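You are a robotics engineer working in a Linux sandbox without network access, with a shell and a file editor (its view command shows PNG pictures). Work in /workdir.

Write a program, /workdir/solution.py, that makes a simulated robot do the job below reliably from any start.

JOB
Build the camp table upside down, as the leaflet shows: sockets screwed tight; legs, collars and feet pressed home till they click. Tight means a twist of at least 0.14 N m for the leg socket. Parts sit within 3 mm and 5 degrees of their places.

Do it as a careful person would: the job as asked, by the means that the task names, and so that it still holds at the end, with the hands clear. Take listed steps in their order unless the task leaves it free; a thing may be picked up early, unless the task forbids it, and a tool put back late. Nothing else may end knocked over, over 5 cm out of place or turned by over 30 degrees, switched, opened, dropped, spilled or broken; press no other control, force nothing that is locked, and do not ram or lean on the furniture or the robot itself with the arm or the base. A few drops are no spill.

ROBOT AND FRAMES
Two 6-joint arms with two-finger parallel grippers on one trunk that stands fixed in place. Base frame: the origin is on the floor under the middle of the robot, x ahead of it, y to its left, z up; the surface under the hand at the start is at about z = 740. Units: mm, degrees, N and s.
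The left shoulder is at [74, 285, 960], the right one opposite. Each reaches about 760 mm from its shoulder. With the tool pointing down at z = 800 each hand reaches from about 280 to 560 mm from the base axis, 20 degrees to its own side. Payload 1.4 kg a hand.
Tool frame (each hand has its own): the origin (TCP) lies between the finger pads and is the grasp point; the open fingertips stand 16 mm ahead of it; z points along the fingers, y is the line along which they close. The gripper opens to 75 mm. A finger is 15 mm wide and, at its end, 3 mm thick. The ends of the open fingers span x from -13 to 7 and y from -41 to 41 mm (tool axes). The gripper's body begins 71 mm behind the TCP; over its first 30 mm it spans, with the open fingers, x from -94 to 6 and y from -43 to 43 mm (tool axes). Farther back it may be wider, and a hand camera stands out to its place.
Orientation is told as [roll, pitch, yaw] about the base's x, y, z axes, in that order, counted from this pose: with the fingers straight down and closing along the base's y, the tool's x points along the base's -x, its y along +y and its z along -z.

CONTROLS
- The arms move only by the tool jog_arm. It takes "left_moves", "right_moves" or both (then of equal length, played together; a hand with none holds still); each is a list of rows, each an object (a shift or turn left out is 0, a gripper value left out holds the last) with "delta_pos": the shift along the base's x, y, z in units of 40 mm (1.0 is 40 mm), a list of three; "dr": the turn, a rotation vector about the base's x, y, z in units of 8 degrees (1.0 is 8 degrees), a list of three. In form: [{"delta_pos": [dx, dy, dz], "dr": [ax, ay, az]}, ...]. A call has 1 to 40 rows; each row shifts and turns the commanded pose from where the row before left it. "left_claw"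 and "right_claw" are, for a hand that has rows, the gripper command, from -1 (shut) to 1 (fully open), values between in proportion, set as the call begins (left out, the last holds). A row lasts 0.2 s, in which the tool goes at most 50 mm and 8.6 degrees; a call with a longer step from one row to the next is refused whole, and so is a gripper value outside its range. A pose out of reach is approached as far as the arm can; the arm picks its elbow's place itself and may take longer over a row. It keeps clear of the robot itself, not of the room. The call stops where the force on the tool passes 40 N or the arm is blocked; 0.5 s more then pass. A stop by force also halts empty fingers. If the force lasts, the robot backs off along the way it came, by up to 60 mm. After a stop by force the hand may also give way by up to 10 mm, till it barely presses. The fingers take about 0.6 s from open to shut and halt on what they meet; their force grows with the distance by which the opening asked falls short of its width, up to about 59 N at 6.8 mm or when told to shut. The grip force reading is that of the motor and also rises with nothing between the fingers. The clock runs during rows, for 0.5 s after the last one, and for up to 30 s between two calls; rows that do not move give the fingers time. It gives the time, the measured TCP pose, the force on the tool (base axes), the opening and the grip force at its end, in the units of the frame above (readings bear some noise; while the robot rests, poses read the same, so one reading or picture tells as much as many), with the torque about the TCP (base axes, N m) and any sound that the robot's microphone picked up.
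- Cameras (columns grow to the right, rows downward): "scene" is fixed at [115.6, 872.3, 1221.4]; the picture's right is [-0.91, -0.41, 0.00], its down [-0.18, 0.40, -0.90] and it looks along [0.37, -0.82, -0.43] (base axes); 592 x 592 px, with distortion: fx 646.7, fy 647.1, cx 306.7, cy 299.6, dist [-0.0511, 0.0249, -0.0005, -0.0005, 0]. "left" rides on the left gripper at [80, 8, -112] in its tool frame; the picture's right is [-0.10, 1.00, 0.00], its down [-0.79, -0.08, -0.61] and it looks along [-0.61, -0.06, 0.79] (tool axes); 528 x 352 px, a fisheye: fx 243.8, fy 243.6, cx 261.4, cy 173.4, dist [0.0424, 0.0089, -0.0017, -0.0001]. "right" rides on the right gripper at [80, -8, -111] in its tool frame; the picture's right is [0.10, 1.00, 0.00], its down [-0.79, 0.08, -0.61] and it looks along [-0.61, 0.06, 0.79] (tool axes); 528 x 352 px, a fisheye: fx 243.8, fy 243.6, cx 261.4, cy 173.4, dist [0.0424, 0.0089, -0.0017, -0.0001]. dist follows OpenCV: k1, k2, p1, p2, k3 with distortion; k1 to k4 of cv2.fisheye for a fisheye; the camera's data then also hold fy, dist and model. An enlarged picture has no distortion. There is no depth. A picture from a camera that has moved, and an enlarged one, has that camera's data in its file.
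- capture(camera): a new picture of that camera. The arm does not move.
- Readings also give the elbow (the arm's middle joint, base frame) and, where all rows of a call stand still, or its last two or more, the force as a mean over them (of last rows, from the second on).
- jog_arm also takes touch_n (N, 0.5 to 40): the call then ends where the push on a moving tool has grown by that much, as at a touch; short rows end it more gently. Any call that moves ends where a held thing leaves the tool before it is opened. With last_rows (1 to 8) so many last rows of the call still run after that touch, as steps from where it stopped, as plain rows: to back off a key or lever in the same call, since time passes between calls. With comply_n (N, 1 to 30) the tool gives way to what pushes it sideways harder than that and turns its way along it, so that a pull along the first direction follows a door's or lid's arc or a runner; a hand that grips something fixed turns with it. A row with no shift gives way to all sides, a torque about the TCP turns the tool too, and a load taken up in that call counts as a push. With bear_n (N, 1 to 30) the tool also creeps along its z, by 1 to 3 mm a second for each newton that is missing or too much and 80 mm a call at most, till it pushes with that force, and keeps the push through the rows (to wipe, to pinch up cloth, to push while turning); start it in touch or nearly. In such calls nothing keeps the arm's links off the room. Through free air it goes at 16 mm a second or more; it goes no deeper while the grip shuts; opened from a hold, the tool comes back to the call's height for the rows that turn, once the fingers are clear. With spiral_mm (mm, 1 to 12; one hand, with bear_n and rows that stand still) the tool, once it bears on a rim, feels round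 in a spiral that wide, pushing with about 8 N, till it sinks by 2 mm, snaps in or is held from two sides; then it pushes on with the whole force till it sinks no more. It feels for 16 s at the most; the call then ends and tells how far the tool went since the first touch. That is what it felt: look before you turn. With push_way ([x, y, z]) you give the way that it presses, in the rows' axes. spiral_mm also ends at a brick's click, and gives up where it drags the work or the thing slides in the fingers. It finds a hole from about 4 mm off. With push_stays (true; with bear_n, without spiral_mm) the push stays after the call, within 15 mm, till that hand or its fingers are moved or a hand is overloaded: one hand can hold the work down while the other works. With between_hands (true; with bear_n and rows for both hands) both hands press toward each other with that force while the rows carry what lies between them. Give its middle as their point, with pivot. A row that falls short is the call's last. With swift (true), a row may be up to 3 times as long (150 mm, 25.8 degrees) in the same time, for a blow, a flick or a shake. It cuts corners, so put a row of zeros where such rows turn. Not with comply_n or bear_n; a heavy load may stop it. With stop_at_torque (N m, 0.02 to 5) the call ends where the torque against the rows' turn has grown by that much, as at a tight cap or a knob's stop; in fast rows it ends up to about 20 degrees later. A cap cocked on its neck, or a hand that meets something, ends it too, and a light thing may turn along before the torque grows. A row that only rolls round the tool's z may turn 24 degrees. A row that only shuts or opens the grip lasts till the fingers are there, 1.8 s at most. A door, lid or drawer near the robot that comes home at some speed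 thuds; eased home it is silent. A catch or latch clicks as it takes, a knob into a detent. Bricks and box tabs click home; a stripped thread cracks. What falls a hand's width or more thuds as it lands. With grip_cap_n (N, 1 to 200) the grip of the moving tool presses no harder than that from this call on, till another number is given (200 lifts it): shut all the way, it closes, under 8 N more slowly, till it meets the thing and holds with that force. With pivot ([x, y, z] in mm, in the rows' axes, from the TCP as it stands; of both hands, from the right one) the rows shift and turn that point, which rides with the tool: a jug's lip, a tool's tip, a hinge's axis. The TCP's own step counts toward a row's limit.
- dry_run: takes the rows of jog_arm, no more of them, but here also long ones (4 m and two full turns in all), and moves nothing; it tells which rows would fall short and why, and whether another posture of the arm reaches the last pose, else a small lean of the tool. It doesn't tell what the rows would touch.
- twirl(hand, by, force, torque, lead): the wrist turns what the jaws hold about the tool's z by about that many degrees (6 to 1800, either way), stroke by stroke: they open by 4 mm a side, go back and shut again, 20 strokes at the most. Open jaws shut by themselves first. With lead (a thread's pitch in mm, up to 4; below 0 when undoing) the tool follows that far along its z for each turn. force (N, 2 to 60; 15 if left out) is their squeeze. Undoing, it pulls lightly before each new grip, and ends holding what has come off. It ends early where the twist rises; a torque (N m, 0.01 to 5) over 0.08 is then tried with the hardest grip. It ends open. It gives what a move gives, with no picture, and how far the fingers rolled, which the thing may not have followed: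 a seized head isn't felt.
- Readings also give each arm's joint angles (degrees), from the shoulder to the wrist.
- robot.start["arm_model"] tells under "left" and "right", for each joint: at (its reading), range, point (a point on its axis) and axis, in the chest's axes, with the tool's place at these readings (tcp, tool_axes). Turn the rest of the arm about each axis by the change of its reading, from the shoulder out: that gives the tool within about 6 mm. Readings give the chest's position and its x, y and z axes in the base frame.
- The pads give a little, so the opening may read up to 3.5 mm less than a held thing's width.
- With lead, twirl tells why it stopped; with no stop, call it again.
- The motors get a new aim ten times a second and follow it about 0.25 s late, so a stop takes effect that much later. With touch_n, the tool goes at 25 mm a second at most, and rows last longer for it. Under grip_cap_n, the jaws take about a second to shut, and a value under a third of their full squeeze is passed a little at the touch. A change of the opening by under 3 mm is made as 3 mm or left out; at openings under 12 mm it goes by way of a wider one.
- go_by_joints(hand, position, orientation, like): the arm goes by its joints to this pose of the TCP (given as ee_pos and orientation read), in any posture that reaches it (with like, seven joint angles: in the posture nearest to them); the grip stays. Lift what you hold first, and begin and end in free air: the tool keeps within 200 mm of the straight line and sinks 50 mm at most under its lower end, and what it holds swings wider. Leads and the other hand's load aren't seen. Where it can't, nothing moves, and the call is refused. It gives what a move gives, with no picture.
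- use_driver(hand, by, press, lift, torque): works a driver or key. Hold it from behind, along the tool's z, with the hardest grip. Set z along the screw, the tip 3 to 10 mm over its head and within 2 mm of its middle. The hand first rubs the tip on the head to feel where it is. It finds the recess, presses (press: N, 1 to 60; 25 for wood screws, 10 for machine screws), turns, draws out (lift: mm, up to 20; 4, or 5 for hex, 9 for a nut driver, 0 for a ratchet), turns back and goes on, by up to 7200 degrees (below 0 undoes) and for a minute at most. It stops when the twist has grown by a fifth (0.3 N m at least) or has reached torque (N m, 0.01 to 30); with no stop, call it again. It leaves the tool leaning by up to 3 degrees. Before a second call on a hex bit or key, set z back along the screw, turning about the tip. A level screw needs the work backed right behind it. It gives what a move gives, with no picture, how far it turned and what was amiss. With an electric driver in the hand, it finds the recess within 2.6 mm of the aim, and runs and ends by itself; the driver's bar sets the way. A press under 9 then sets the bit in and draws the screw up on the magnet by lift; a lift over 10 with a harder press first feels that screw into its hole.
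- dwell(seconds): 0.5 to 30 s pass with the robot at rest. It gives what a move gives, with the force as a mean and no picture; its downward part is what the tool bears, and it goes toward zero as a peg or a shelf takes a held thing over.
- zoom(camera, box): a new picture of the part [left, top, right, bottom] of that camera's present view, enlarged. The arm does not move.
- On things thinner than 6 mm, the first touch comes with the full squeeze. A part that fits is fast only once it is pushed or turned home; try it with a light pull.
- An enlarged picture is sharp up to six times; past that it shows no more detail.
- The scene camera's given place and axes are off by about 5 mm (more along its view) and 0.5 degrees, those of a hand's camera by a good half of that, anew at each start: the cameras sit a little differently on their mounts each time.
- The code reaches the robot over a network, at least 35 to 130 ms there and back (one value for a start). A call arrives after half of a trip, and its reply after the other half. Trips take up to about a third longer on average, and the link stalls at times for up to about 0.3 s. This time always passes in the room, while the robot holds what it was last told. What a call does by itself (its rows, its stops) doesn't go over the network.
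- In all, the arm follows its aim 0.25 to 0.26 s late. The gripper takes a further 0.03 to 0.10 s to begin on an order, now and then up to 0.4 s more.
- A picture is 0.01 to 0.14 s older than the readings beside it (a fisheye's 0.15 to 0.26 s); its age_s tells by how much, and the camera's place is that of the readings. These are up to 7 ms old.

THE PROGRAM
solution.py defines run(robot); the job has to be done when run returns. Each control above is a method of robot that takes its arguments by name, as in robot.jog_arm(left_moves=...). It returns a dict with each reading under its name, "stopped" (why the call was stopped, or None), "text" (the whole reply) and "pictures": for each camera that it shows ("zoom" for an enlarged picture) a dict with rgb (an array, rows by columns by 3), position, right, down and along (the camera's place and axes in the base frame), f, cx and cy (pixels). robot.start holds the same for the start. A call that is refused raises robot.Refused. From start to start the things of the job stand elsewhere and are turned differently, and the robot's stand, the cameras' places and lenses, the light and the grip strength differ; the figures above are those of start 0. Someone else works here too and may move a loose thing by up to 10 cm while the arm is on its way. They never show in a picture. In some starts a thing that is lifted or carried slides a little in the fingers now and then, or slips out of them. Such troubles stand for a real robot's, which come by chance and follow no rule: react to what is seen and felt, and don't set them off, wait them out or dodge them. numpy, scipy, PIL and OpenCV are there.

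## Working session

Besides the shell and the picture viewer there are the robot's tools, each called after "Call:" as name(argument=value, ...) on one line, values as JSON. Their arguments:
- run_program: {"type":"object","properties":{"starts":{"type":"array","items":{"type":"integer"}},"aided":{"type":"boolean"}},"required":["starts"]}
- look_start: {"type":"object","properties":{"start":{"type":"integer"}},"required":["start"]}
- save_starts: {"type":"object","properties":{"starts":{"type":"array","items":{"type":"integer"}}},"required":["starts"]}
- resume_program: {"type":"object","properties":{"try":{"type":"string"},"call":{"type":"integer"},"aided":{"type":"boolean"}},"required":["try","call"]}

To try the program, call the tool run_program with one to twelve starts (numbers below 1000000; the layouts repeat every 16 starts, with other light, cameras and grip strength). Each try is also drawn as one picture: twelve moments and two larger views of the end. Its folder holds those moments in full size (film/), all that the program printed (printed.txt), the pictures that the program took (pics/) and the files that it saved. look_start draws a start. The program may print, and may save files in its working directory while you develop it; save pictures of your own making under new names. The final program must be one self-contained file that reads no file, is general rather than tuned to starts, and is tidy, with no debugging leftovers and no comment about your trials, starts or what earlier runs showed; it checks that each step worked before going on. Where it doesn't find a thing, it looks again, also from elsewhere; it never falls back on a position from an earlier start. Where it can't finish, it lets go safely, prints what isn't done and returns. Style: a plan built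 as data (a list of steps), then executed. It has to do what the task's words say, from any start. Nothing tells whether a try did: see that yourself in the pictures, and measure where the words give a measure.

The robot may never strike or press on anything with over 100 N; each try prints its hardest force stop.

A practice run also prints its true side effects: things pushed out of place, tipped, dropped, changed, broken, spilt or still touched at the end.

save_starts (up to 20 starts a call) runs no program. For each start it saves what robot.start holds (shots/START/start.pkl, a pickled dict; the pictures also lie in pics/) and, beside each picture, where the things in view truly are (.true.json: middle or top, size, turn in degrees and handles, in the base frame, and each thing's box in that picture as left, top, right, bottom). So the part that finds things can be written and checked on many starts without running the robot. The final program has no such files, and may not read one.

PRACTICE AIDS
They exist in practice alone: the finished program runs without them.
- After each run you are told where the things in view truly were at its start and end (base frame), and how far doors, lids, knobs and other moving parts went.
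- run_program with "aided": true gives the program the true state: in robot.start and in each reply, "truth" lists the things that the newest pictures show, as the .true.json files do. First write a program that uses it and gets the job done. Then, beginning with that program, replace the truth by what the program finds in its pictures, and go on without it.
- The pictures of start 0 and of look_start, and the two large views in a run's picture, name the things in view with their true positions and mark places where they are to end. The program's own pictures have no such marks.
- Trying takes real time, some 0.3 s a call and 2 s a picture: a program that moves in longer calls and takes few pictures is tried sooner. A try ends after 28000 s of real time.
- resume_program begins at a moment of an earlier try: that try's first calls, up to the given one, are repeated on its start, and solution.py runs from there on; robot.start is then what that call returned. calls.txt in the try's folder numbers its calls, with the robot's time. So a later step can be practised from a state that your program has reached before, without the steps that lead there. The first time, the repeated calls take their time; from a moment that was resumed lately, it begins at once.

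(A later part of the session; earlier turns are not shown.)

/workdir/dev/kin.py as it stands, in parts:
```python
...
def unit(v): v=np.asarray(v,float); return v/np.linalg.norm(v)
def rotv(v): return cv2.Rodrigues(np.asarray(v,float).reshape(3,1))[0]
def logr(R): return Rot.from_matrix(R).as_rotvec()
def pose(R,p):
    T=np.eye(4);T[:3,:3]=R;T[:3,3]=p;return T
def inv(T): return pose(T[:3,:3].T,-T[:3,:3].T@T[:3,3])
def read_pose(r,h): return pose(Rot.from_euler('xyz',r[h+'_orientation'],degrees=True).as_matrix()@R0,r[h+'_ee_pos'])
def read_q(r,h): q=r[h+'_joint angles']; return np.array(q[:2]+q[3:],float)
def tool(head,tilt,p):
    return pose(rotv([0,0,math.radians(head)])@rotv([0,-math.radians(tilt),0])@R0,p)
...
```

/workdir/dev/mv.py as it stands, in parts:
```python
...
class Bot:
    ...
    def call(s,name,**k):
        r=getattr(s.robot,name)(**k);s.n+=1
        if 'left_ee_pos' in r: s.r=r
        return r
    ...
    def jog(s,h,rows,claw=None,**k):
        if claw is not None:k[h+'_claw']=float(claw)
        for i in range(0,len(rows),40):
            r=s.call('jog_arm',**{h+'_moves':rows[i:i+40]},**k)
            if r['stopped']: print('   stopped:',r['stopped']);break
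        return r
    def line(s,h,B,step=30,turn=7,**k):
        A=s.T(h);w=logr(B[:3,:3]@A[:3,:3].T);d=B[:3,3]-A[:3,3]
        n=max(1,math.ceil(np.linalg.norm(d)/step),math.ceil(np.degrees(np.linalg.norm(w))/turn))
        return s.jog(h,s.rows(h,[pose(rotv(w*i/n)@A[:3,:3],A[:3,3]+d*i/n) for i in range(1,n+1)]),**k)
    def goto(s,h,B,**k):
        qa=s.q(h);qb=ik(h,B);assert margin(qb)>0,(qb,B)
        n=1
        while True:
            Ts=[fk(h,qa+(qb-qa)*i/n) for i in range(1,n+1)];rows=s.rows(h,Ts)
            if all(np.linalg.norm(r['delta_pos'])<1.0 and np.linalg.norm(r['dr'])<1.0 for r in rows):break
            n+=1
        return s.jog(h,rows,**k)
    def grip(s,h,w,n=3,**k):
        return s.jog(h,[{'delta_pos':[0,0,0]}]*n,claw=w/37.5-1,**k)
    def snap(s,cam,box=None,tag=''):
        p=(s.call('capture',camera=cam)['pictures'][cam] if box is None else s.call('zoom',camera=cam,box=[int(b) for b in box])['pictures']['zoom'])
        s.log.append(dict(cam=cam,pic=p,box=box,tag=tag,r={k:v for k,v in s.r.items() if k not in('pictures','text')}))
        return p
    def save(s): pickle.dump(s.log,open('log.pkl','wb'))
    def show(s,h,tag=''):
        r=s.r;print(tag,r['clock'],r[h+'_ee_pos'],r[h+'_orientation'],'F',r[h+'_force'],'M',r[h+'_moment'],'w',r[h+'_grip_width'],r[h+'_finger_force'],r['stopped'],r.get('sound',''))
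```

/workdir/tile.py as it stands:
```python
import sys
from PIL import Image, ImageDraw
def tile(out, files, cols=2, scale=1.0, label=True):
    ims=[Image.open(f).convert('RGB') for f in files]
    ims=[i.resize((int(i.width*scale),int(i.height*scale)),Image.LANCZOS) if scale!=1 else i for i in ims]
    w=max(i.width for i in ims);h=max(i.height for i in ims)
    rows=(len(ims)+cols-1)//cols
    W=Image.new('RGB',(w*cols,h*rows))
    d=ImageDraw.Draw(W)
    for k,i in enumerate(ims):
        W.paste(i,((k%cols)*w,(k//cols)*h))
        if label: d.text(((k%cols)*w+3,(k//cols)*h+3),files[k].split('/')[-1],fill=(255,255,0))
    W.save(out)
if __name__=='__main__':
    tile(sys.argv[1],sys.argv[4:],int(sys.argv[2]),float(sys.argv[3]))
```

View /workdir/pics/t.png

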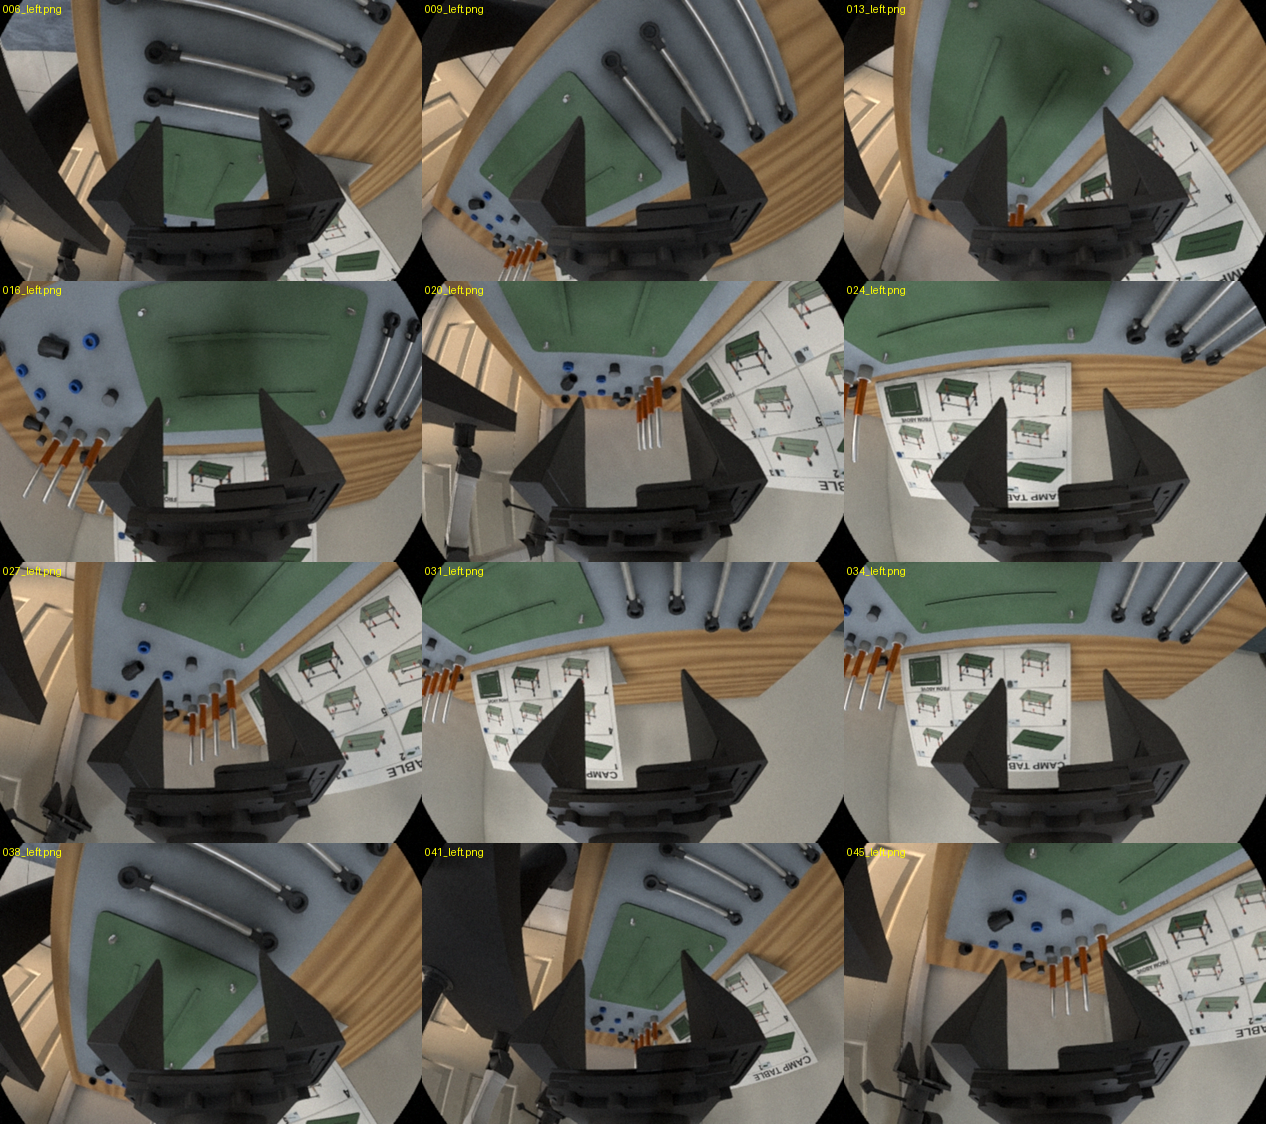

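```bash
cd /workdir/dev; cat > cam.py <<'E'
from kin import *
def cam_pose(p):
    U,_,V=np.linalg.svd(np.c_[p['right'],p['down'],p['along']]);return pose(U@V,p['position'])
def to_px(p,X):
    X=np.asarray(X,float);m=p.get('model');f=p['f'];fy=p.get('fy',f)
    if m=='fisheye':
        r=np.maximum(np.hypot(X[...,0],X[...,1]),1e-9);t=np.arctan2(r,X[...,2]);k=p['dist'];t2=t*t
        s=t*(1+t2*(k[0]+t2*(k[1]+t2*(k[2]+t2*k[3]))))/r
        u,v=X[...,0]*s,X[...,1]*s
    else:
        z=np.maximum(X[...,2],1e-3);u,v=X[...,0]/z,X[...,1]/z
        if m:
            k=p['dist'];r2=np.minimum(u*u+v*v,1.5);g=1+r2*(k[0]+r2*(k[1]+r2*k[4]))
            u,v=u*g+2*k[2]*u*v+k[3]*(r2+2*u*u),v*g+k[2]*(r2+2*v*v)+2*k[3]*u*v
    return np.stack([p['cx']+f*u,p['cy']+fy*v],-1)
def project(p,C,X): return to_px(p,(np.asarray(X,float)-C[:3,3])@C[:3,:3])
def rays(p,uv):
    uv=np.asarray(uv,float);m=p.get('model');u=(uv[...,0]-p['cx'])/p['f'];v=(uv[...,1]-p['cy'])/p.get('fy',p['f'])
    if m=='fisheye':
        r=np.maximum(np.hypot(u,v),1e-9);t=r.copy();k=p['dist']
        for _ in range(8): t2=t*t;t=r/(1+t2*(k[0]+t2*(k[1]+t2*(k[2]+t2*k[3]))))
        return np.stack([u/r*np.sin(t),v/r*np.sin(t),np.cos(t)],-1)
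    if m:
        k=p['dist'];a,b=u,v
        for _ in range(6):
            r2=a*a+b*b;g=1+r2*(k[0]+r2*(k[1]+r2*k[4]))
            a,b=(u-2*k[2]*a*b-k[3]*(r2+2*a*a))/g,(v-k[2]*(r2+2*b*b)-2*k[3]*a*b)/g
        u,v=a,b
    d=np.stack([u,v,np.ones_like(u)],-1);return d/np.linalg.norm(d,axis=-1,keepdims=True)
def on_plane(p,C,uv,z):
    d=rays(p,uv)@C[:3,:3].T;return C[:3,3]+d*((z-C[2,3])/d[...,2])[...,None]
def ortho(p,C,z,x0,x1,y0,y1,res=1.):
    X,Y=np.meshgrid(np.arange(x1,x0,-res),np.arange(y1,y0,-res),indexing='ij')
    uv=project(p,C,np.stack([X,Y,np.full_like(X,z)],-1)).astype(np.float32)
    return cv2.remap(p['rgb'],uv[...,0],uv[...,1],cv2.INTER_LINEAR)
E
python3 - <<'E'
import pickle,sys
sys.path.insert(0,'/workdir/dev')
from cam import *
from PIL import Image
off={0:(435,50),1:(435,100),2:(535,0),3:(485,0),4:(535,100),5:(435,200),6:(485,50),7:(535,-50),8:(485,50),9:(385,100),10:(485,50),11:(435,0),12:(535,-50),13:(385,0),14:(385,50),15:(435,50)}
ims=[]
for s in (10,13,4,5,12,9):
    d=pickle.load(open(f'/workdir/shots/{s}/start.pkl','rb'));p=d['pictures']['scene'];cx,cy=off[s]
    im=ortho(p,cam_pose(p),751,cx-300,cx+500,cy-750,cy+650,2.)
    for g in range(-700,700,100):
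        cv2.line(im,(int((650-g)/2),0),(int((650-g)/2),400),(255,255,0) if g else (255,0,0),1)
        cv2.line(im,(0,int((500-g)/2)),(700,int((500-g)/2)),(255,255,0) if g else (255,0,0),1)
    ims.append(im)
Image.fromarray(np.vstack([np.hstack(ims[i:i+2]) for i in (0,2,4)])).save('/workdir/pics/t.png')
E
```

```text
(no output)
```

View /workdir/pics/t.png

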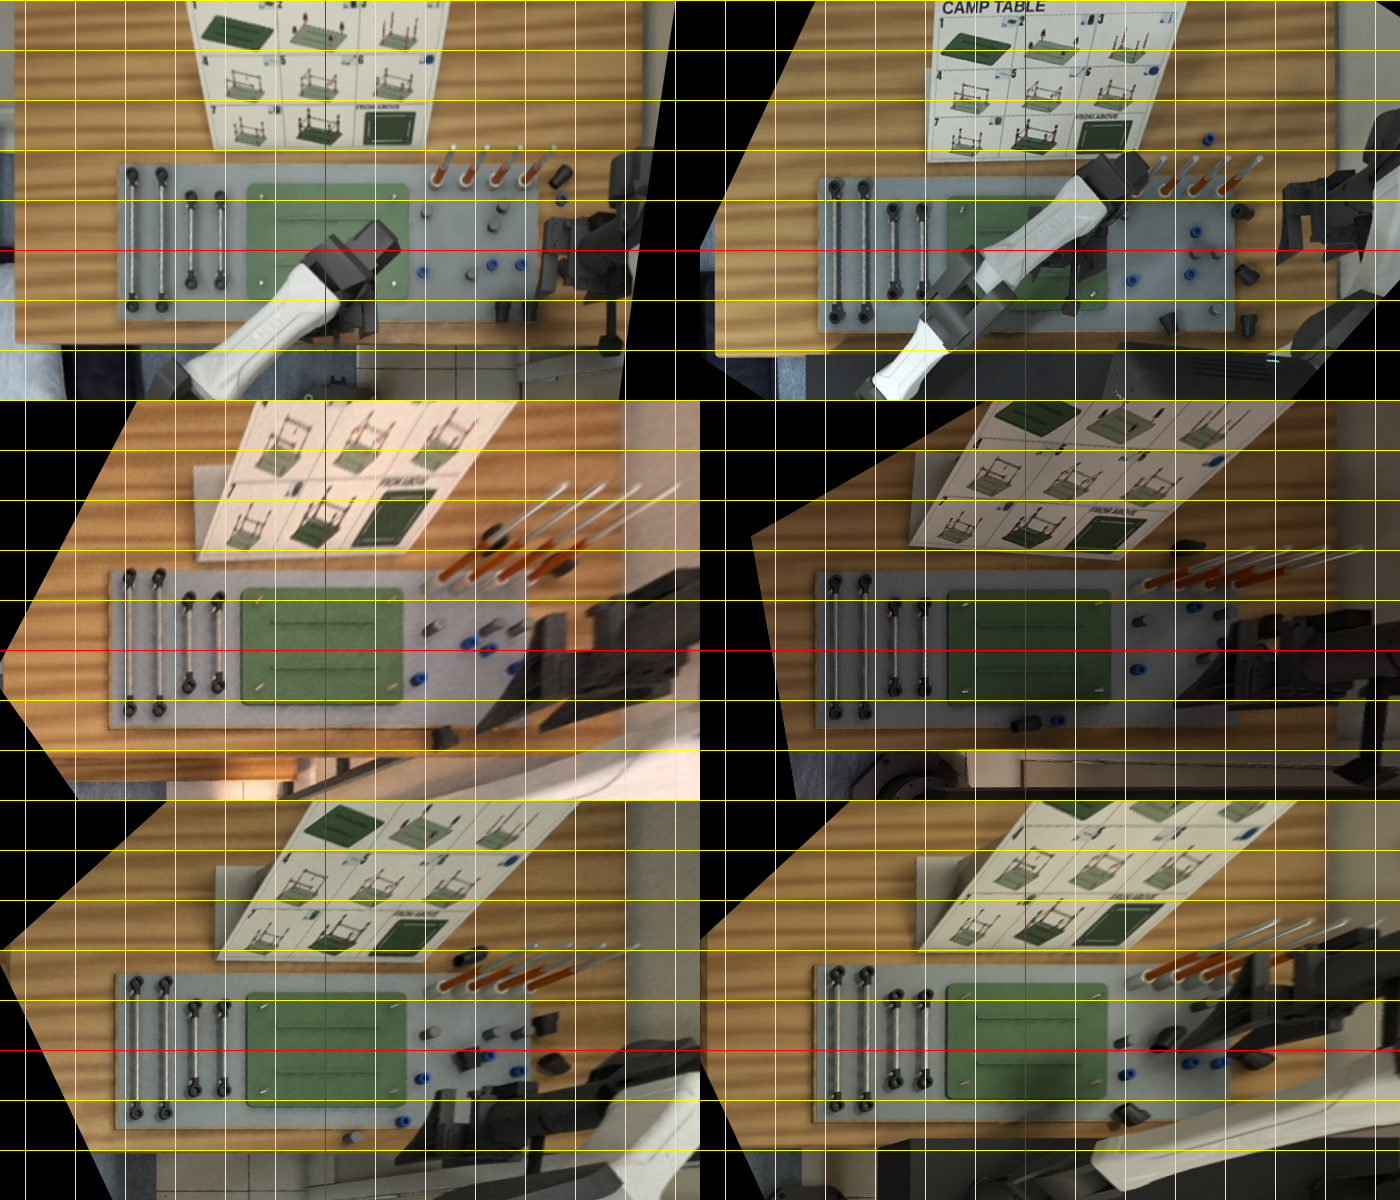

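```bash
cd /workdir/dev; cat > fingers.py <<'E'
import pickle,sys
from cam import *
from PIL import Image
out=[]
for h in ('left','right'):
    ims=[pickle.load(open(f'/workdir/shots/{s}/start.pkl','rb'))['pictures'][h]['rgb'].astype(np.float32) for s in range(16)]
    ims=[i/np.percentile(i,90) for i in ims]
    m=np.mean(ims,0);out.append(cv2.resize((np.clip(m*1.3,0,1)*255).astype(np.uint8)[100:,80:470],None,fx=2,fy=2,interpolation=cv2.INTER_CUBIC))
Image.fromarray(np.hstack(out)).save('/workdir/pics/t.png')
E
python3 fingers.py
```

```text
(no output)
```

View /workdir/pics/t.png

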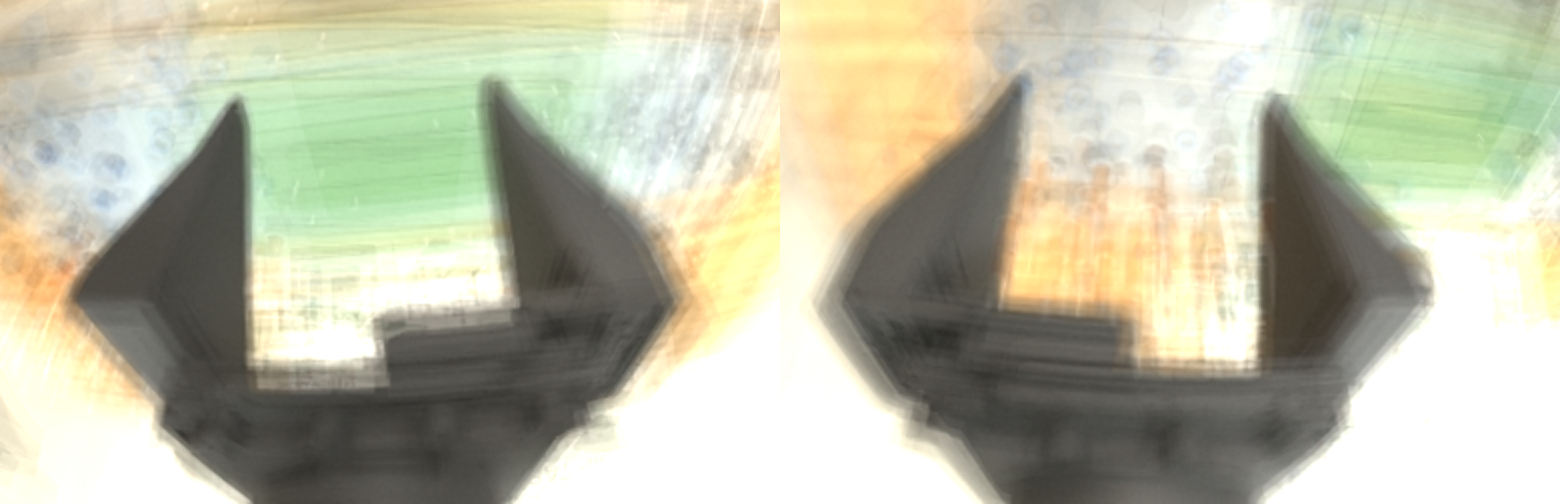

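```bash
cd /workdir/dev; cat > loc0.py <<'E'
import pickle,sys
from cam import *
from PIL import Image
from scipy.optimize import least_squares
from scipy.ndimage import gaussian_filter1d
np.set_printoptions(precision=2,suppress=True,linewidth=170)
def gmask(h):
    m=np.zeros((352,528),np.uint8)
    for P in ([(199,140),(108,250),(150,352),(395,352),(428,250),(325,128),(312,140),(325,243),(258,250),(258,272),(212,272),(210,150)],):
        P=np.array(P)
        if h=='right':P[:,0]=523-P[:,0]
        cv2.fillPoly(m,[P],1)
    yy,xx=np.mgrid[:352,:528];m[np.hypot(xx-261,yy-173)>262]=1
    return m
# params: top hx,hy,zt ; mat x0,x1,y0,y1 ; table front
G0=np.array([115,160,757,-157,157,-420,420,-200.])
def edges(G,C):
    P=[];Tn=[];N=[];K=[]
    def seg(a,b,n,kind,step=8):
        a=np.array(a,float);b=np.array(b,float);k=seg.k
        for t in np.linspace(0,1,k): P.append(a+(b-a)*t);Tn.append(unit(b-a));N.append(n);K.append(kind)
    hx,hy,zt=G[:3];c=C[:3,3]
    for s in (1,-1):
        seg.k=36;z=751 if s*c[0]>115 else zt;seg([s*hx,-145,z],[s*hx,145,z],[s,0,0],0)
        seg.k=26;z=751 if s*c[1]>160 else zt;seg([-100,s*hy,z],[100,s*hy,z],[0,s,0],0)
    seg.k=70
    seg([G[3],-410,751],[G[3],410,751],[-1,0,0],1);seg([G[4],-410,751],[G[4],410,751],[1,0,0],1)
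    seg.k=30
    seg([-150,G[5],751],[150,G[5],751],[0,-1,0],1);seg([-150,G[6],751],[150,G[6],751],[0,1,0],1)
    for y in (-212,-269,-326,-383):
        v=unit(np.cross(UP,np.array([115,y,0])-c*[1,1,0]))
        for s in (1,-1):
            seg.k=6;seg(np.array([115,y,785])+8*s*v,np.array([115,y,830])+8*s*v,s*v,2)
    return np.array(P),np.array(Tn),np.array(N,float),np.array(K)
def feats(rgb):
    f=cv2.GaussianBlur(rgb.astype(np.float32),(0,0),.7);R,G,B=f[...,0],f[...,1],f[...,2];S=R+G+B+30
    return [(2*G-R-B)/S, (B-R)/S*.8, (R-G)/S]
def measure(p,F,mask,C,E,L):
    P,Tn,N,K=E;uv=project(p,C,P);t=project(p,C,P+Tn)-uv;t/=np.linalg.norm(t,axis=1,keepdims=True)+1e-9
    n=np.c_[-t[:,1],t[:,0]];n*=np.sign(((project(p,C,P+N)-uv)*n).sum(1))[:,None]
    s=np.arange(-L-3,L+3.01,.5);Q=(uv[:,None]+n[:,None]*s[None,:,None]).astype(np.float32)
    pr=np.zeros(Q.shape[:2],np.float32)
    for k in range(3):
        for o in (-1.5,0,1.5):
            q=Q[K==k]+(t[K==k]*o)[:,None].astype(np.float32)
            pr[K==k]+=cv2.remap(F[k],q[...,0],q[...,1],cv2.INTER_LINEAR,borderMode=cv2.BORDER_REPLICATE)/3
    bad=cv2.remap(mask,Q[...,0],Q[...,1],cv2.INTER_NEAREST,borderMode=cv2.BORDER_CONSTANT,borderValue=1)
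    bad=cv2.dilate(bad,np.ones((1,11),np.uint8))
    g=-gaussian_filter1d(pr,2.,axis=1,order=1)*5;g[bad>0]=0;g[:,:5]=0;g[:,-5:]=0
    i=g.argmax(1).clip(1,len(s)-2);a=np.arange(len(i));y0,y1,y2=g[a,i-1],g[a,i],g[a,i+1]
    d=s[i]+.25*(y0-y2)/np.minimum(y0-2*y1+y2,-1e-9)
    ok=(y1>.07)&(y0>0)&(y2>0)&(bad[:,len(s)//2]==0)
    return uv+n*d[:,None],n,ok
def step(C,x): return pose(rotv(x[:3])@C[:3,:3],C[:3,3]+x[3:])
def localize(p,h,C,G,Ls=(26,14,8,4,3,2)):
    F=feats(p['rgb']);mask=gmask(h);C0=C
    for L in Ls:
        E=edges(G,C);m,n,ok=measure(p,F,mask,C,E,L)
        def res(x):
            D=step(C,x);return np.r_[((project(p,D,E[0][ok])-m[ok])*n[ok]).sum(1),(D[:3,3]-C0[:3,3])/(60/L)]
        r=least_squares(res,np.zeros(6),loss='cauchy',f_scale=max(.4,L/6),x_scale=[.01]*3+[2]*3);C=step(C,r.x)
    e=r.fun[:-3];good=np.abs(e)<1
    J=r.jac[:-3][good];cov=np.linalg.inv(J.T@J+np.eye(6)*1e-9)*.5**2
    return C,m,n,ok,good.sum(),np.median(np.abs(e)),np.sqrt(np.diag(cov))
if __name__=='__main__':
    G=G0.copy();logs=[]
    for s in (0,15): logs+=[dict(e,start=s) for e in pickle.load(open(f'/workdir/runs/005_start{s}/log.pkl','rb'))]
    K=pose(np.eye(3),[435,50,0])
    for it in range(3):
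        H=np.zeros((8,8));bb=np.zeros(8)
        for e in logs:
            p=e['pic'];C=e.get('C',inv(K)@cam_pose(p))
            C,m,n,ok,ng,md,sd=localize(p,e['cam'],C,G,(26,14,8,4,3,2) if it==0 else (5,3,2));e.update(C=C,ng=ng,md=md,sd=sd)
            if ng<100 or md>.6: continue
            def res(x): return ((project(p,step(C,x[:6]),edges(G+x[6:],C)[0][ok])-m[ok])*n[ok]).sum(1)
            r0=res(np.zeros(14));J=np.array([(res(np.eye(14)[i]*1e-4)-r0)/1e-4 for i in range(14)]).T;w=1/(1+(r0/.5)**2)
            A=J.T@(J*w[:,None]);b=J.T@(w*r0);S=A[6:,:6]@np.linalg.inv(A[:6,:6]);H+=A[6:,6:]-S@A[:6,6:];bb+=b[6:]-S@b[:6]
        pr=np.diag([1e5,1e5,1,1,1,1,1,1.]);G=G-np.linalg.solve(H+pr,bb);print(G,np.median([e['md'] for e in logs]))
    ims=[]
    for e in logs:
        p=e['pic'];h=e['cam'];Cr=cam_pose(p);Tr=read_pose(e['r'],h);Tt=K@e['C']@inv(Cr)@Tr;e['Tt']=Tt;e['Tr']=Tr
        if e['start']==0: print(h,read_q(e['r'],h).round(0),e['ng'],round(e['md'],2),'dp',Tt[:3,3]-Tr[:3,3],'dr',np.degrees(logr(Tt[:3,:3]@Tr[:3,:3].T)),'sd',np.degrees(e['sd'][:3].max()).round(2),e['sd'][3:].max().round(1))
        im=p['rgb'].copy()
        for u in project(p,e['C'],edges(G,e['C'])[0]): cv2.circle(im,(int(round(u[0])),int(round(u[1]))),0,(255,0,0),-1)
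        ims.append(im)
    pickle.dump([{k:v for k,v in e.items() if k!='pic'} for e in logs],open('loc005.pkl','wb'))
    Image.fromarray(np.vstack([np.hstack([ims[i] for i in r]) for r in ((0,3),(33,36))])).save('/workdir/pics/t.png')
E
time python3 loc0.py | awk 'NR<4 || NR%2==0'
```

```text
[ 115.    160.    755.82 -155.42  155.1  -417.85  419.27 -200.  ] 0.1603501513826841
[ 115.    160.    755.35 -154.94  154.41 -417.1   419.17 -200.  ] 0.13636620352578802
[ 115.    160.    755.11 -154.77  154.08 -416.75  419.1  -200.  ] 0.12659851156379714
left [  2.  23. 104.  51.  83. -72.] 67 0.07 dp [-2.85  1.05 -1.39] dr [-0.85  1.58  2.42] sd 0.3 1.7
left [ 23.  42.  70.  64.  87. -36.] 180 0.12 dp [-0.31  2.38 -2.31] dr [-0.06  2.22  2.53] sd 0.16 0.9
left [ 24.  29.  92.  31.  57. -45.] 152 0.14 dp [-3.45  3.15 -2.33] dr [-0.11  3.24  1.33] sd 0.12 0.6
left [ 41.  32.  76.  48.  84. -15.] 171 0.17 dp [-0.4   5.15 -2.95] dr [0.29 2.54 2.1 ] sd 0.14 0.8
left [ 30.   7. 109.  34. 109.  29.] 161 0.11 dp [ 2.74  3.35 -2.49] dr [-1.14  1.87  1.54] sd 0.16 0.9
left [  5.  -4. 112.  65.  76. -61.] 189 0.15 dp [-2.33  1.15  0.26] dr [-0.92  1.95  2.05] sd 0.18 1.0
left [ 38.   7. 118.  15.  75. -17.] 165 0.15 dp [-3.35  3.53 -3.87] dr [-0.02  2.71  1.22] sd 0.11 0.6
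left [ 10. -20. 126.  47.  60. -45.] 248 0.19 dp [-4.73  0.43 -0.23] dr [-1.04  2.51  1.68] sd 0.14 1.2
left [  9.   7. 126.  40.  89.  -8.] 239 0.26 dp [ 0.49  1.77 -1.06] dr [-0.91  1.51  2.17] sd 0.08 0.3
left [ 25.  14.  98.  35.  80. -15.] 176 0.13 dp [-1.61  3.05 -2.55] dr [-0.75  2.51  1.51] sd 0.13 0.8
left [47. 27. 99. 27. 86. -9.] 141 0.19 dp [-1.18  5.46 -4.05] dr [0.35 2.33 1.83] sd 0.12 0.6
left [  5.  17.  92.  56.  87. -11.] 223 0.18 dp [ 1.34  1.88 -0.19] dr [-1.3   1.81  2.2 ] sd 0.13 0.8
left [ 17.  -2. 111.  45.  70. -35.] 226 0.13 dp [-3.06  0.66 -0.21] dr [-0.69  2.62  1.66] sd 0.14 0.8
left [ 34.  10. 122.  36. 101.  39.] 225 0.24 dp [ 1.57  5.71 -2.53] dr [-0.6   1.5   2.12] sd 0.07 0.5
left [ -5.   8. 109.  51.  75. -53.] 223 0.14 dp [-1.71  0.51 -0.83] dr [-1.52  1.7   2.13] sd 0.13 0.7
right [-10.   9. 120.  44.  68. -73.] 201 0.21 dp [-4.26 -4.83  6.94] dr [ 1.24 -1.78 -2.27] sd 0.15 0.7
right [ 28.   9. 106.  28.  82. -10.] 194 0.1 dp [-7.07 -3.11  9.26] dr [ 2.11 -0.12 -1.41] sd 0.12 0.8
right [43. 48. 65. 47. 89. -4.] 151 0.13 dp [-2.89 -3.74  6.23] dr [ 1.95  0.01 -2.05] sd 0.1 0.5
right [29. 59. 46. 75. 90. 44.] 133 0.09 dp [-1.1   1.25  6.6 ] dr [ 1.4  -1.23 -2.5 ] sd 0.14 0.7
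right [ 39.  28. 101.  47.  91.  -0.] 146 0.16 dp [-2.56  0.19  5.98] dr [ 1.15 -0.6  -2.73] sd 0.25 1.4
right [47. 49. 64. 58. 99. 44.] 198 0.15 dp [-3.76  0.94  5.33] dr [ 1.86 -0.47 -2.45] sd 0.08 0.6
right [52. 35. 59. 78. 90. -3.] 190 0.1 dp [-3.8   0.35  6.48] dr [ 1.72 -0.12 -2.46] sd 0.13 0.8
right [ -2.  12. 105.  66.  90.   7.] 213 0.09 dp [-0.91 -1.43  5.48] dr [ 1.18 -2.41 -2.55] sd 0.1 0.5
right [ 50.  31.  98.  28.  79. -24.] 101 0.11 dp [-6.27  6.58  5.26] dr [ 0.26 -0.38 -3.94] sd 0.16 1.2
right [  6.  31.  85.  67.  96. -58.] 120 0.1 dp [-2.49  0.47  6.36] dr [ 1.07 -2.35 -2.49] sd 0.33 2.1
right [45. 35. 58. 83. 99. 65.] 222 0.08 dp [-4.63  3.08  6.78] dr [ 2.07 -0.77 -2.51] sd 0.09 0.5
right [23. 17. 91. 66. 92. 16.] 250 0.15 dp [-4.06  1.34  8.07] dr [ 1.71 -1.35 -2.4 ] sd 0.09 0.5
right [ 23.   7. 124.  32.  96.  18.] 213 0.1 dp [-4.91  0.01  8.05] dr [ 2.22 -1.33 -1.89] sd 0.06 0.3
right [  2.  18. 100.  62.  90.  -8.] 210 0.12 dp [-1.87 -1.77  6.63] dr [ 1.35 -2.04 -2.6 ] sd 0.1 0.5
right [38. 37. 75. 44. 96. 14.] 174 0.12 dp [-6.53  0.47  7.63] dr [ 1.77 -0.6  -2.49] sd 0.11 0.6
real	1m33.543s
user	1m15.176s
sys	0m10.454s
```

View /workdir/pics/t.png

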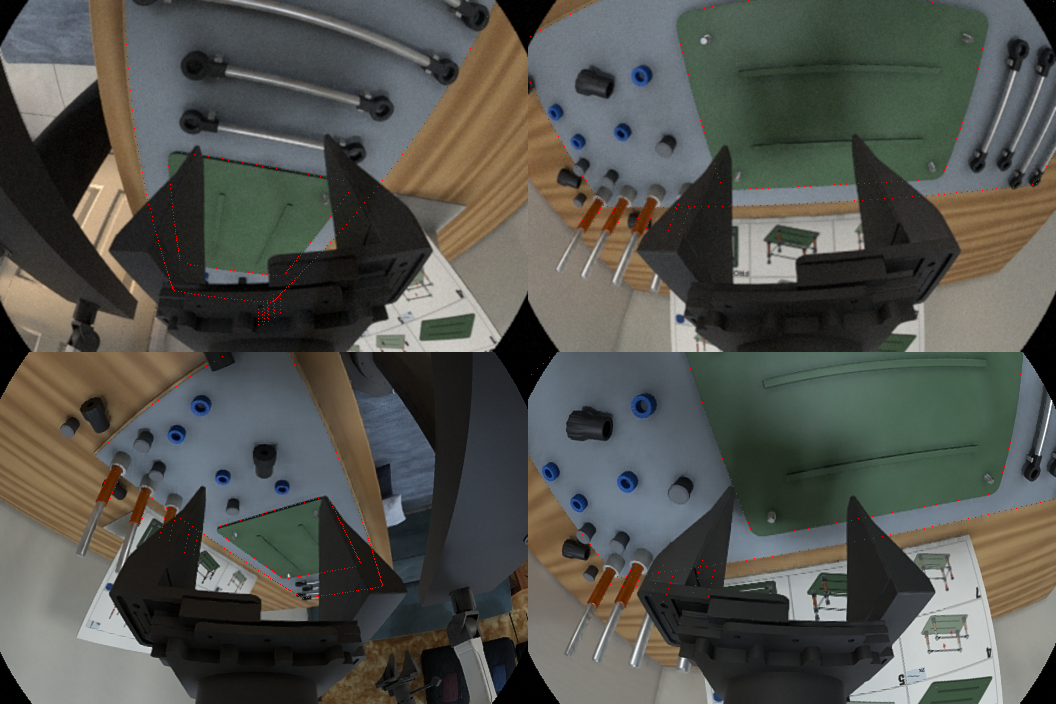

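```bash
cd /workdir/dev; cat > fiterr.py <<'E'
import pickle
from cam import *
from scipy.optimize import least_squares
np.set_printoptions(precision=2,suppress=True,linewidth=170)
logs=pickle.load(open('loc005.pkl','rb'))
def torques(h,q):
    T,S,E,W4,W5=fk(h,q,True);s=SG[h];psi=s*math.radians(q[0]);e=np.array([math.cos(psi),math.sin(psi),0]);n=np.array([-e[1],e[0],0])
    G=W5+70*T[:3,2];g=np.array([0,0,-9.81e-3]);t=math.radians(q[1:4].sum());x0=math.cos(t)*e-math.sin(t)*UP
    M=[(1.0,(S+E)/2),(0.9,(E+W4)/2),(.4,W4),(.35,W5),(.7,G)]
    f=lambda P,ax,k:sum(np.cross(c-P,m*g)@ax for m,c in M[k:])
    return np.array([0,f(S,n,0),f(E,n,1),f(W4,n,3),f(W5,-s*x0,4),np.cross(80*T[:3,0],.15*g)@T[:3,2]*s])
for st in (0,15):
  for h in ('left','right'):
    L=[e for e in logs if e['start']==st and e['cam']==h and e['ng']>120 and np.degrees(e['sd'][:3].max())<.2]
    Q=[ik(h,e['Tr']) for e in L];TQ=[torques(h,q) for q in Q]
    for name,idx in (('offs+cam',list(range(12))),('offs+cam+sag',list(range(17))),('+base',list(range(23))),('+gain',list(range(29)))):
        def res(y):
            x=np.zeros(29);x[idx]=y;out=[]
            for e,q,tq in zip(L,Q,TQ):
                T=fk(h,q+x[:6]+np.r_[0,x[12:17]]*tq+x[23:29]*(q-[20,20,90,50,90,0])/60)@pose(rotv(np.radians(x[6:9])),x[9:12])
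                B=pose(np.eye(3),BASE[h]);T=B@pose(rotv(np.radians(x[17:20])),x[20:23])@inv(B)@T
                out+=list((T[:3,3]-e['Tt'][:3,3])/.6)+list(np.degrees(logr(T[:3,:3]@e['Tt'][:3,:3].T))/.15)
            return np.r_[out,y/np.r_[[3]*6,[.5]*3,[3]*3,[2]*5,[1]*3,[3]*3,[1]*6][idx]]
        r=least_squares(res,np.zeros(len(idx)));E=r.fun[:6*len(L)].reshape(-1,6)*([.6]*3+[.15]*3)
        print(st,h,len(L),name,'rms',np.sqrt((E**2).mean(0)));print('      ',r.x)
E
time python3 fiterr.py
```

```text
0 left 27 offs+cam rms [1.95 0.95 0.95 0.19 0.23 0.16]
       [-0.8   0.65 -0.07  0.89 -0.75  1.56  0.31  0.07 -0.05 -2.95  0.54 -1.02]
0 left 27 offs+cam+sag rms [1.61 0.96 0.93 0.21 0.17 0.15]
       [-0.78  0.   -1.05  1.1  -0.63  1.59  0.44  0.04 -0.05 -2.44  0.37  1.5   0.05  0.14  0.8  -0.43  0.09]
0 left 27 +base rms [0.84 0.66 0.6  0.1  0.18 0.12]
       [-0.24  0.29  0.1   1.34 -1.09  2.2   0.19  0.11 -0.04 -3.04 -1.06  1.18  0.03 -0.1   0.63 -0.53  0.09  0.22 -0.51  0.03  3.06  5.6  -2.12]
0 left 27 +gain rms [0.64 0.73 0.56 0.08 0.17 0.12]
       [-0.18  0.34 -0.59  1.16 -1.12  2.25  0.11  0.11 -0.04 -2.83 -0.93  1.85  0.04  0.05  0.83 -0.63  0.08  0.19 -0.53  0.02  3.37  6.12 -0.52  0.03  0.44  0.57  0.56  0.01
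 -0.02]
0 right 25 offs+cam rms [1.26 1.2  1.96 0.34 0.3  0.18]
       [-0.27 -0.99  1.74 -2.19 -0.89  2.09  0.1  -0.25  0.09  2.44 -1.66 -9.92]
0 right 25 offs+cam+sag rms [1.06 1.34 0.92 0.26 0.22 0.18]
       [-0.33 -2.76  3.45 -1.76 -0.82  2.07 -0.04 -0.26  0.08  2.85 -1.26 -6.07  0.17 -0.43  1.21 -0.97 -0.01]
0 right 25 +base rms [0.63 0.79 0.67 0.14 0.17 0.18]
       [-0.39 -0.39  1.65 -1.8  -1.09  2.06 -0.    0.01  0.08  1.69 -0.91 -5.48  0.08 -0.24  0.97 -1.13 -0.03  0.18 -1.   -0.04 -5.02 -2.4   0.14]
0 right 25 +gain rms [0.63 0.78 0.66 0.14 0.17 0.17]
       [-0.37 -0.07  1.54 -1.99 -1.11  2.07  0.02 -0.05  0.08  1.64 -0.95 -5.17  0.06 -0.22  1.36 -0.47 -0.02  0.19 -1.01 -0.04 -5.33 -2.67  1.24 -0.05  0.23  0.19  0.43 -0.44
  0.08]
15 left 26 offs+cam rms [1.22 1.01 1.2  0.21 0.17 0.14]
       [ 0.4   0.3   0.51 -0.85  0.89  0.46 -0.6  -0.28 -0.02  3.72  0.42 -8.11]
15 left 26 offs+cam+sag rms [1.17 0.99 1.05 0.18 0.16 0.14]
       [ 0.42 -0.45  0.04 -0.73  0.97  0.49 -0.51 -0.24 -0.02  4.01  0.42 -6.5   0.07  0.08  0.32 -0.11  0.03]
15 left 26 +base rms [0.74 0.69 0.49 0.06 0.12 0.11]
       [-0.02  0.29  0.17 -0.48  0.58  0.29 -0.19  0.03 -0.04  3.79  1.65 -8.19  0.03 -0.04  0.27  0.5  -0.    0.3  -0.73  0.   -2.8  -2.83 -4.12]
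15 left 26 +gain rms [0.6  0.76 0.43 0.06 0.12 0.11]
       [ 0.    1.22 -1.04 -0.48  0.55  0.32 -0.23  0.   -0.05  3.99  1.7  -7.4  -0.09  0.21  0.15 -0.04 -0.    0.28 -0.75 -0.   -2.46 -2.64 -2.78  0.07  1.16  0.33  0.13  0.16
  0.03]
15 right 25 offs+cam rms [1.2  1.61 1.01 0.29 0.29 0.17]
       [-0.72  0.94 -0.84  1.98 -0.39 -1.42 -0.55 -0.02 -0.14 -0.71  4.81  1.02]
15 right 25 offs+cam+sag rms [0.79 1.59 0.97 0.27 0.13 0.17]
       [-0.78  0.86 -0.89  2.24 -0.51 -1.5  -0.42 -0.07 -0.14 -0.04  4.73  3.63 -0.   -0.1   1.4  -0.2  -0.05]
15 right 25 +base rms [0.56 0.69 0.72 0.15 0.15 0.17]
       [-0.21 -0.15  0.89  2.24 -0.56 -0.92 -0.46  0.06 -0.13  0.67  4.84  2.31  0.08 -0.23  1.12 -1.19  0.03  0.15 -0.83 -0.02  6.78 -1.29 -3.56]
15 right 25 +gain rms [0.56 0.68 0.7  0.16 0.15 0.16]
       [-0.19  0.49  0.63  1.95 -0.6  -0.91 -0.43  0.02 -0.13  0.68  4.81  2.62  0.02 -0.19  1.55 -0.58  0.03  0.15 -0.84 -0.02  6.14 -1.72 -1.99 -0.14  0.39  0.21  0.49 -0.42
  0.05]
real	0m52.240s
user	0m46.983s
sys	0m0.346s
```

```bash
cat > /workdir/solution.py <<'E'
import sys
sys.path.insert(0,'/workdir/dev')
from mv import *
from cam import *
def run(robot):
    sys.stdout=open('out.txt','w',buffering=1)
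    b=Bot(robot)
    def zoom_at(cam,X,half,tag):
        if cam=='scene': p=robot.start['pictures']['scene'];C=cam_pose(p)
        else:
            p=robot.start['pictures'][cam];C=b.T(cam)@inv(read_pose(robot.start,cam))@cam_pose(p)
        u=project(p,C,X);k=1 if cam=='scene' else 1.5
        b.snap(cam,[u[0]-half*k,u[1]-half,u[0]+half*k,u[1]+half],tag);print(b.n,tag)
    h='left'
    b.goto(h,tool(0,20,[330,200,980]))
    for head,w in ((20,75),(-70,75),(-70,0),(20,0)):
        b.goto(h,tool(head,10,[330,420,900]));b.grip(h,w,5)
        zoom_at('scene',b.T(h)[:3,3]+[0,0,90],170,f'hand {head} {w}')
        zoom_at('scene',b.T(h)[:3,3]+[0,0,30],70,f'hand {head} {w}')
    b.goto(h,tool(0,0,[380,50,860]))
    for w in (75,30,16,0):
        b.grip(h,w,5);b.snap(h,tag=f'own {w}');b.snap(h,[261-120,173-80,261+120,173+80],f'own {w}')
    b.grip(h,0,2)
    b.goto(h,tool(0,10,[435,-0,800]));b.snap(h,tag='before')
    b.line(h,tool(0,10,[435,50,766]),step=4,touch_n=6);b.show(h,'down')
    b.line(h,tool(0,10,[435,50,755]),step=2,touch_n=6);b.show(h,'down')
    T=b.T(h);T[2,3]+=1;b.line(h,T)
    for i in range(14):
        b.jog(h,[{'delta_pos':[-.05,0,0]}]*2);b.show(h,'push')
    b.jog(h,[{'delta_pos':[.2,0,.3]}]*2)
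    b.goto(h,tool(0,10,[435,-0,800]));b.snap(h,tag='after')
    b.goto(h,tool(0,20,[330,350,950]))
    h='right';b.grip(h,75)
    for tag,X,T in (('sock',[369,-227,765],tool(38,25,[369,-227,800])),('sock',[369,-227,765],tool(-40,5,[375,-235,810])),('sock',[369,-227,765],tool(110,5,[365,-220,810])),
                ('collar',[374,-164,757],tool(20,0,[385,-160,790])),('collar',[374,-164,757],tool(20,35,[380,-162,785])),('foot',[465,-162,762],tool(20,35,[460,-165,790])),
                ('legtop',[550,-162,905],tool(20,40,[535,-168,925])),('legmid',[550,-162,835],tool(20,40,[520,-173,850])),('legcup',[550,-162,770],tool(20,30,[520,-173,800])),('stud',[520,-80,763],tool(30,35,[515,-83,785]))):
        U=T.copy();U[:3,3]-=60*T[:3,2];b.goto(h,U);b.line(h,T);b.call('dwell',seconds=.5)
        b.snap(h,tag=tag);zoom_at(h,X,40,tag);b.line(h,U)
    b.save()
E
```

```text
(no output)
```

Call:
run_program(starts=[0])

```text
start 0: the program ran to its end; ended at 115 s after 115 calls; force stops 0; side effects: none; picture: runs/006_start0/film.png
truly, at the start (base frame, mm): long brace middle [435.0, 435.0, 763.0], turned 0.0 degrees; short brace middle [435.0, 319.0, 763.0], turned 0.0 degrees; long brace middle [435.0, 377.0, 763.0], turned 0.0 degrees; short brace middle [435.0, 261.0, 763.0], turned 0.0 degrees; leg socket middle [369.0, -227.0, 765.0], turned 128.0 degrees; table leg middle [550.0, -162.0, 831.0], turned -90.0 degrees; lock collar middle [374.0, -164.0, 757.0], turned 56.0 degrees; rubber foot middle [465.0, -162.0, 762.0], turned -90.0 degrees; leg socket middle [516.0, -404.0, 754.0], turned 124.0 degrees; table leg middle [550.0, -219.0, 831.0], turned -90.0 degrees; lock collar middle [440.0, -224.0, 757.0], turned 167.0 degrees;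 rubber foot middle [570.0, -423.0, 751.0], turned -133.0 degrees; leg socket middle [628.0, -298.0, 754.0], turned -20.0 degrees; table leg middle [550.0, -276.0, 831.0], turned -90.0 degrees; lock collar middle [443.0, -318.0, 757.0], turned 43.0 degrees; rubber foot middle [512.0, -288.0, 762.0], turned -141.0 degrees
truly, at the end (base frame, mm): long brace middle [436.0, 434.0, 763.0], turned 1.0 degrees; short brace middle [437.0, 318.0, 763.0], turned 1.0 degrees; long brace middle [436.0, 376.0, 763.0], turned 1.0 degrees; short brace middle [437.0, 260.0, 763.0], turned 1.0 degrees; leg socket middle [375.0, -228.0, 765.0], turned 128.0 degrees; table leg middle [556.0, -162.0, 831.0], turned -89.0 degrees; lock collar middle [380.0, -166.0, 757.0], turned 56.0 degrees; rubber foot middle [471.0, -163.0, 762.0], turned -90.0 degrees; leg socket middle [516.0, -404.0, 754.0], turned 124.0 degrees; table leg middle [557.0, -219.0, 831.0], turned -88.0 degrees; lock collar middle [446.0, -225.0, 757.0], turned 167.0 degrees; rubber foot middle [570.0, -423.0, 751.0], turned -133.0 degrees; leg socket middle [628.0, -298.0, 754.0], turned -20.0 degrees; table leg middle [557.0, -276.0, 831.0], turned -89.0 degrees; lock collar middle [450.0, -319.0, 757.0], turned 43.0 degrees; rubber foot middle [519.0, -288.0, 762.0], turned -140.0 degrees
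```

```bash
cd /workdir; cat runs/006_start0/out.txt | cut -c1-150; python3 tile.py pics/t.png 4 0.6 $(ls runs/006_start0/pics/*zoom.png | sed -n 1,8p)
```

```text
4 hand 20 75
5 hand 20 75
8 hand -70 75
9 hand -70 75
12 hand -70 0
13 hand -70 0
16 hand 20 0
17 hand 20 0
   stopped: stopped in row 3 (left hand): the force on the tool changed by as much as was asked; the commanded pose now lies on the row's line, as far
down 33.9 [434.3, 1.4, 797.8] [0.1, -9.8, -0.2] F [1.1, -0.5, -0.1] M [0.02, 0.01, -0.03] w 0.0 45.8 stopped in row 3 (left hand): the force on the to
   stopped: stopped in row 22 (left hand): the force on the tool changed by as much as was asked; the commanded pose now lies on the row's line, as fa
down 38.9 [433.1, 24.8, 776.8] [-0.9, -9.6, 0.0] F [-0.8, 1.2, 0.0] M [0.03, 0.02, -0.02] w 0.0 46.0 stopped in row 22 (left hand): the force on the t
push 40.7 [431.5, 24.7, 776.1] [-1.0, -9.8, -0.1] F [3.3, -1.0, 1.5] M [0.0, 0.03, -0.03] w 0.0 45.5 None 
push 41.7 [429.9, 24.5, 775.9] [-1.2, -10.0, 0.0] F [0.8, -1.0, -1.1] M [0.02, 0.01, 0.0] w 0.0 45.2 None 
push 42.7 [425.9, 25.0, 776.2] [-1.1, -10.0, 0.0] F [3.2, -1.5, -0.5] M [0.0, 0.01, -0.01] w 0.0 45.9 None 
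push 43.7 [422.0, 25.6, 775.8] [-1.1, -10.0, 0.0] F [2.1, 0.2, 0.3] M [-0.01, -0.02, -0.03] w 0.0 45.7 None 
push 44.7 [419.4, 24.8, 775.7] [-1.0, -10.2, 0.0] F [2.5, -0.6, 0.7] M [-0.02, -0.02, -0.02] w 0.0 45.3 None 
push 45.7 [414.8, 25.9, 775.9] [-0.9, -10.2, 0.0] F [1.7, -0.8, 0.3] M [0.01, -0.04, -0.01] w 0.0 45.0 None 
push 46.7 [411.9, 25.7, 775.9] [-0.9, -10.3, 0.0] F [1.3, -1.7, 1.0] M [0.01, 0.04, -0.01] w 0.0 45.0 None 
push 47.7 [407.9, 25.9, 775.9] [-0.9, -10.3, 0.1] F [2.0, -0.8, -0.3] M [0.01, 0.0, -0.05] w 0.0 44.9 None 
push 48.7 [403.3, 24.8, 775.8] [-0.8, -10.3, 0.0] F [2.0, -1.0, 1.7] M [0.02, 0.02, 0.04] w 0.0 45.4 None 
push 49.7 [398.4, 25.7, 775.9] [-0.7, -10.3, -0.1] F [3.7, -1.8, 0.3] M [0.04, 0.0, -0.01] w 0.0 45.1 None 
push 50.7 [397.4, 25.6, 775.8] [-1.0, -10.7, 0.1] F [2.5, -0.5, -0.5] M [-0.03, -0.01, -0.02] w 0.0 45.7 None 
push 51.7 [397.0, 25.5, 776.4] [-1.5, -11.5, 0.4] F [3.0, -0.2, -0.9] M [0.0, 0.0, 0.01] w 0.0 44.9 None 
push 52.7 [395.4, 24.8, 776.7] [-1.4, -11.8, 0.4] F [3.1, -1.0, 0.1] M [0.04, 0.0, -0.01] w 0.0 45.3 None 
push 53.7 [393.0, 24.4, 777.7] [-1.3, -12.1, 0.5] F [4.7, -2.0, -1.6] M [0.02, 0.05, -0.04] w 0.0 45.6 None 
60 sock
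66 sock
72 sock
78 collar
84 collar
90 foot
96 legtop
102 legmid
108 legcup
114 stud
```

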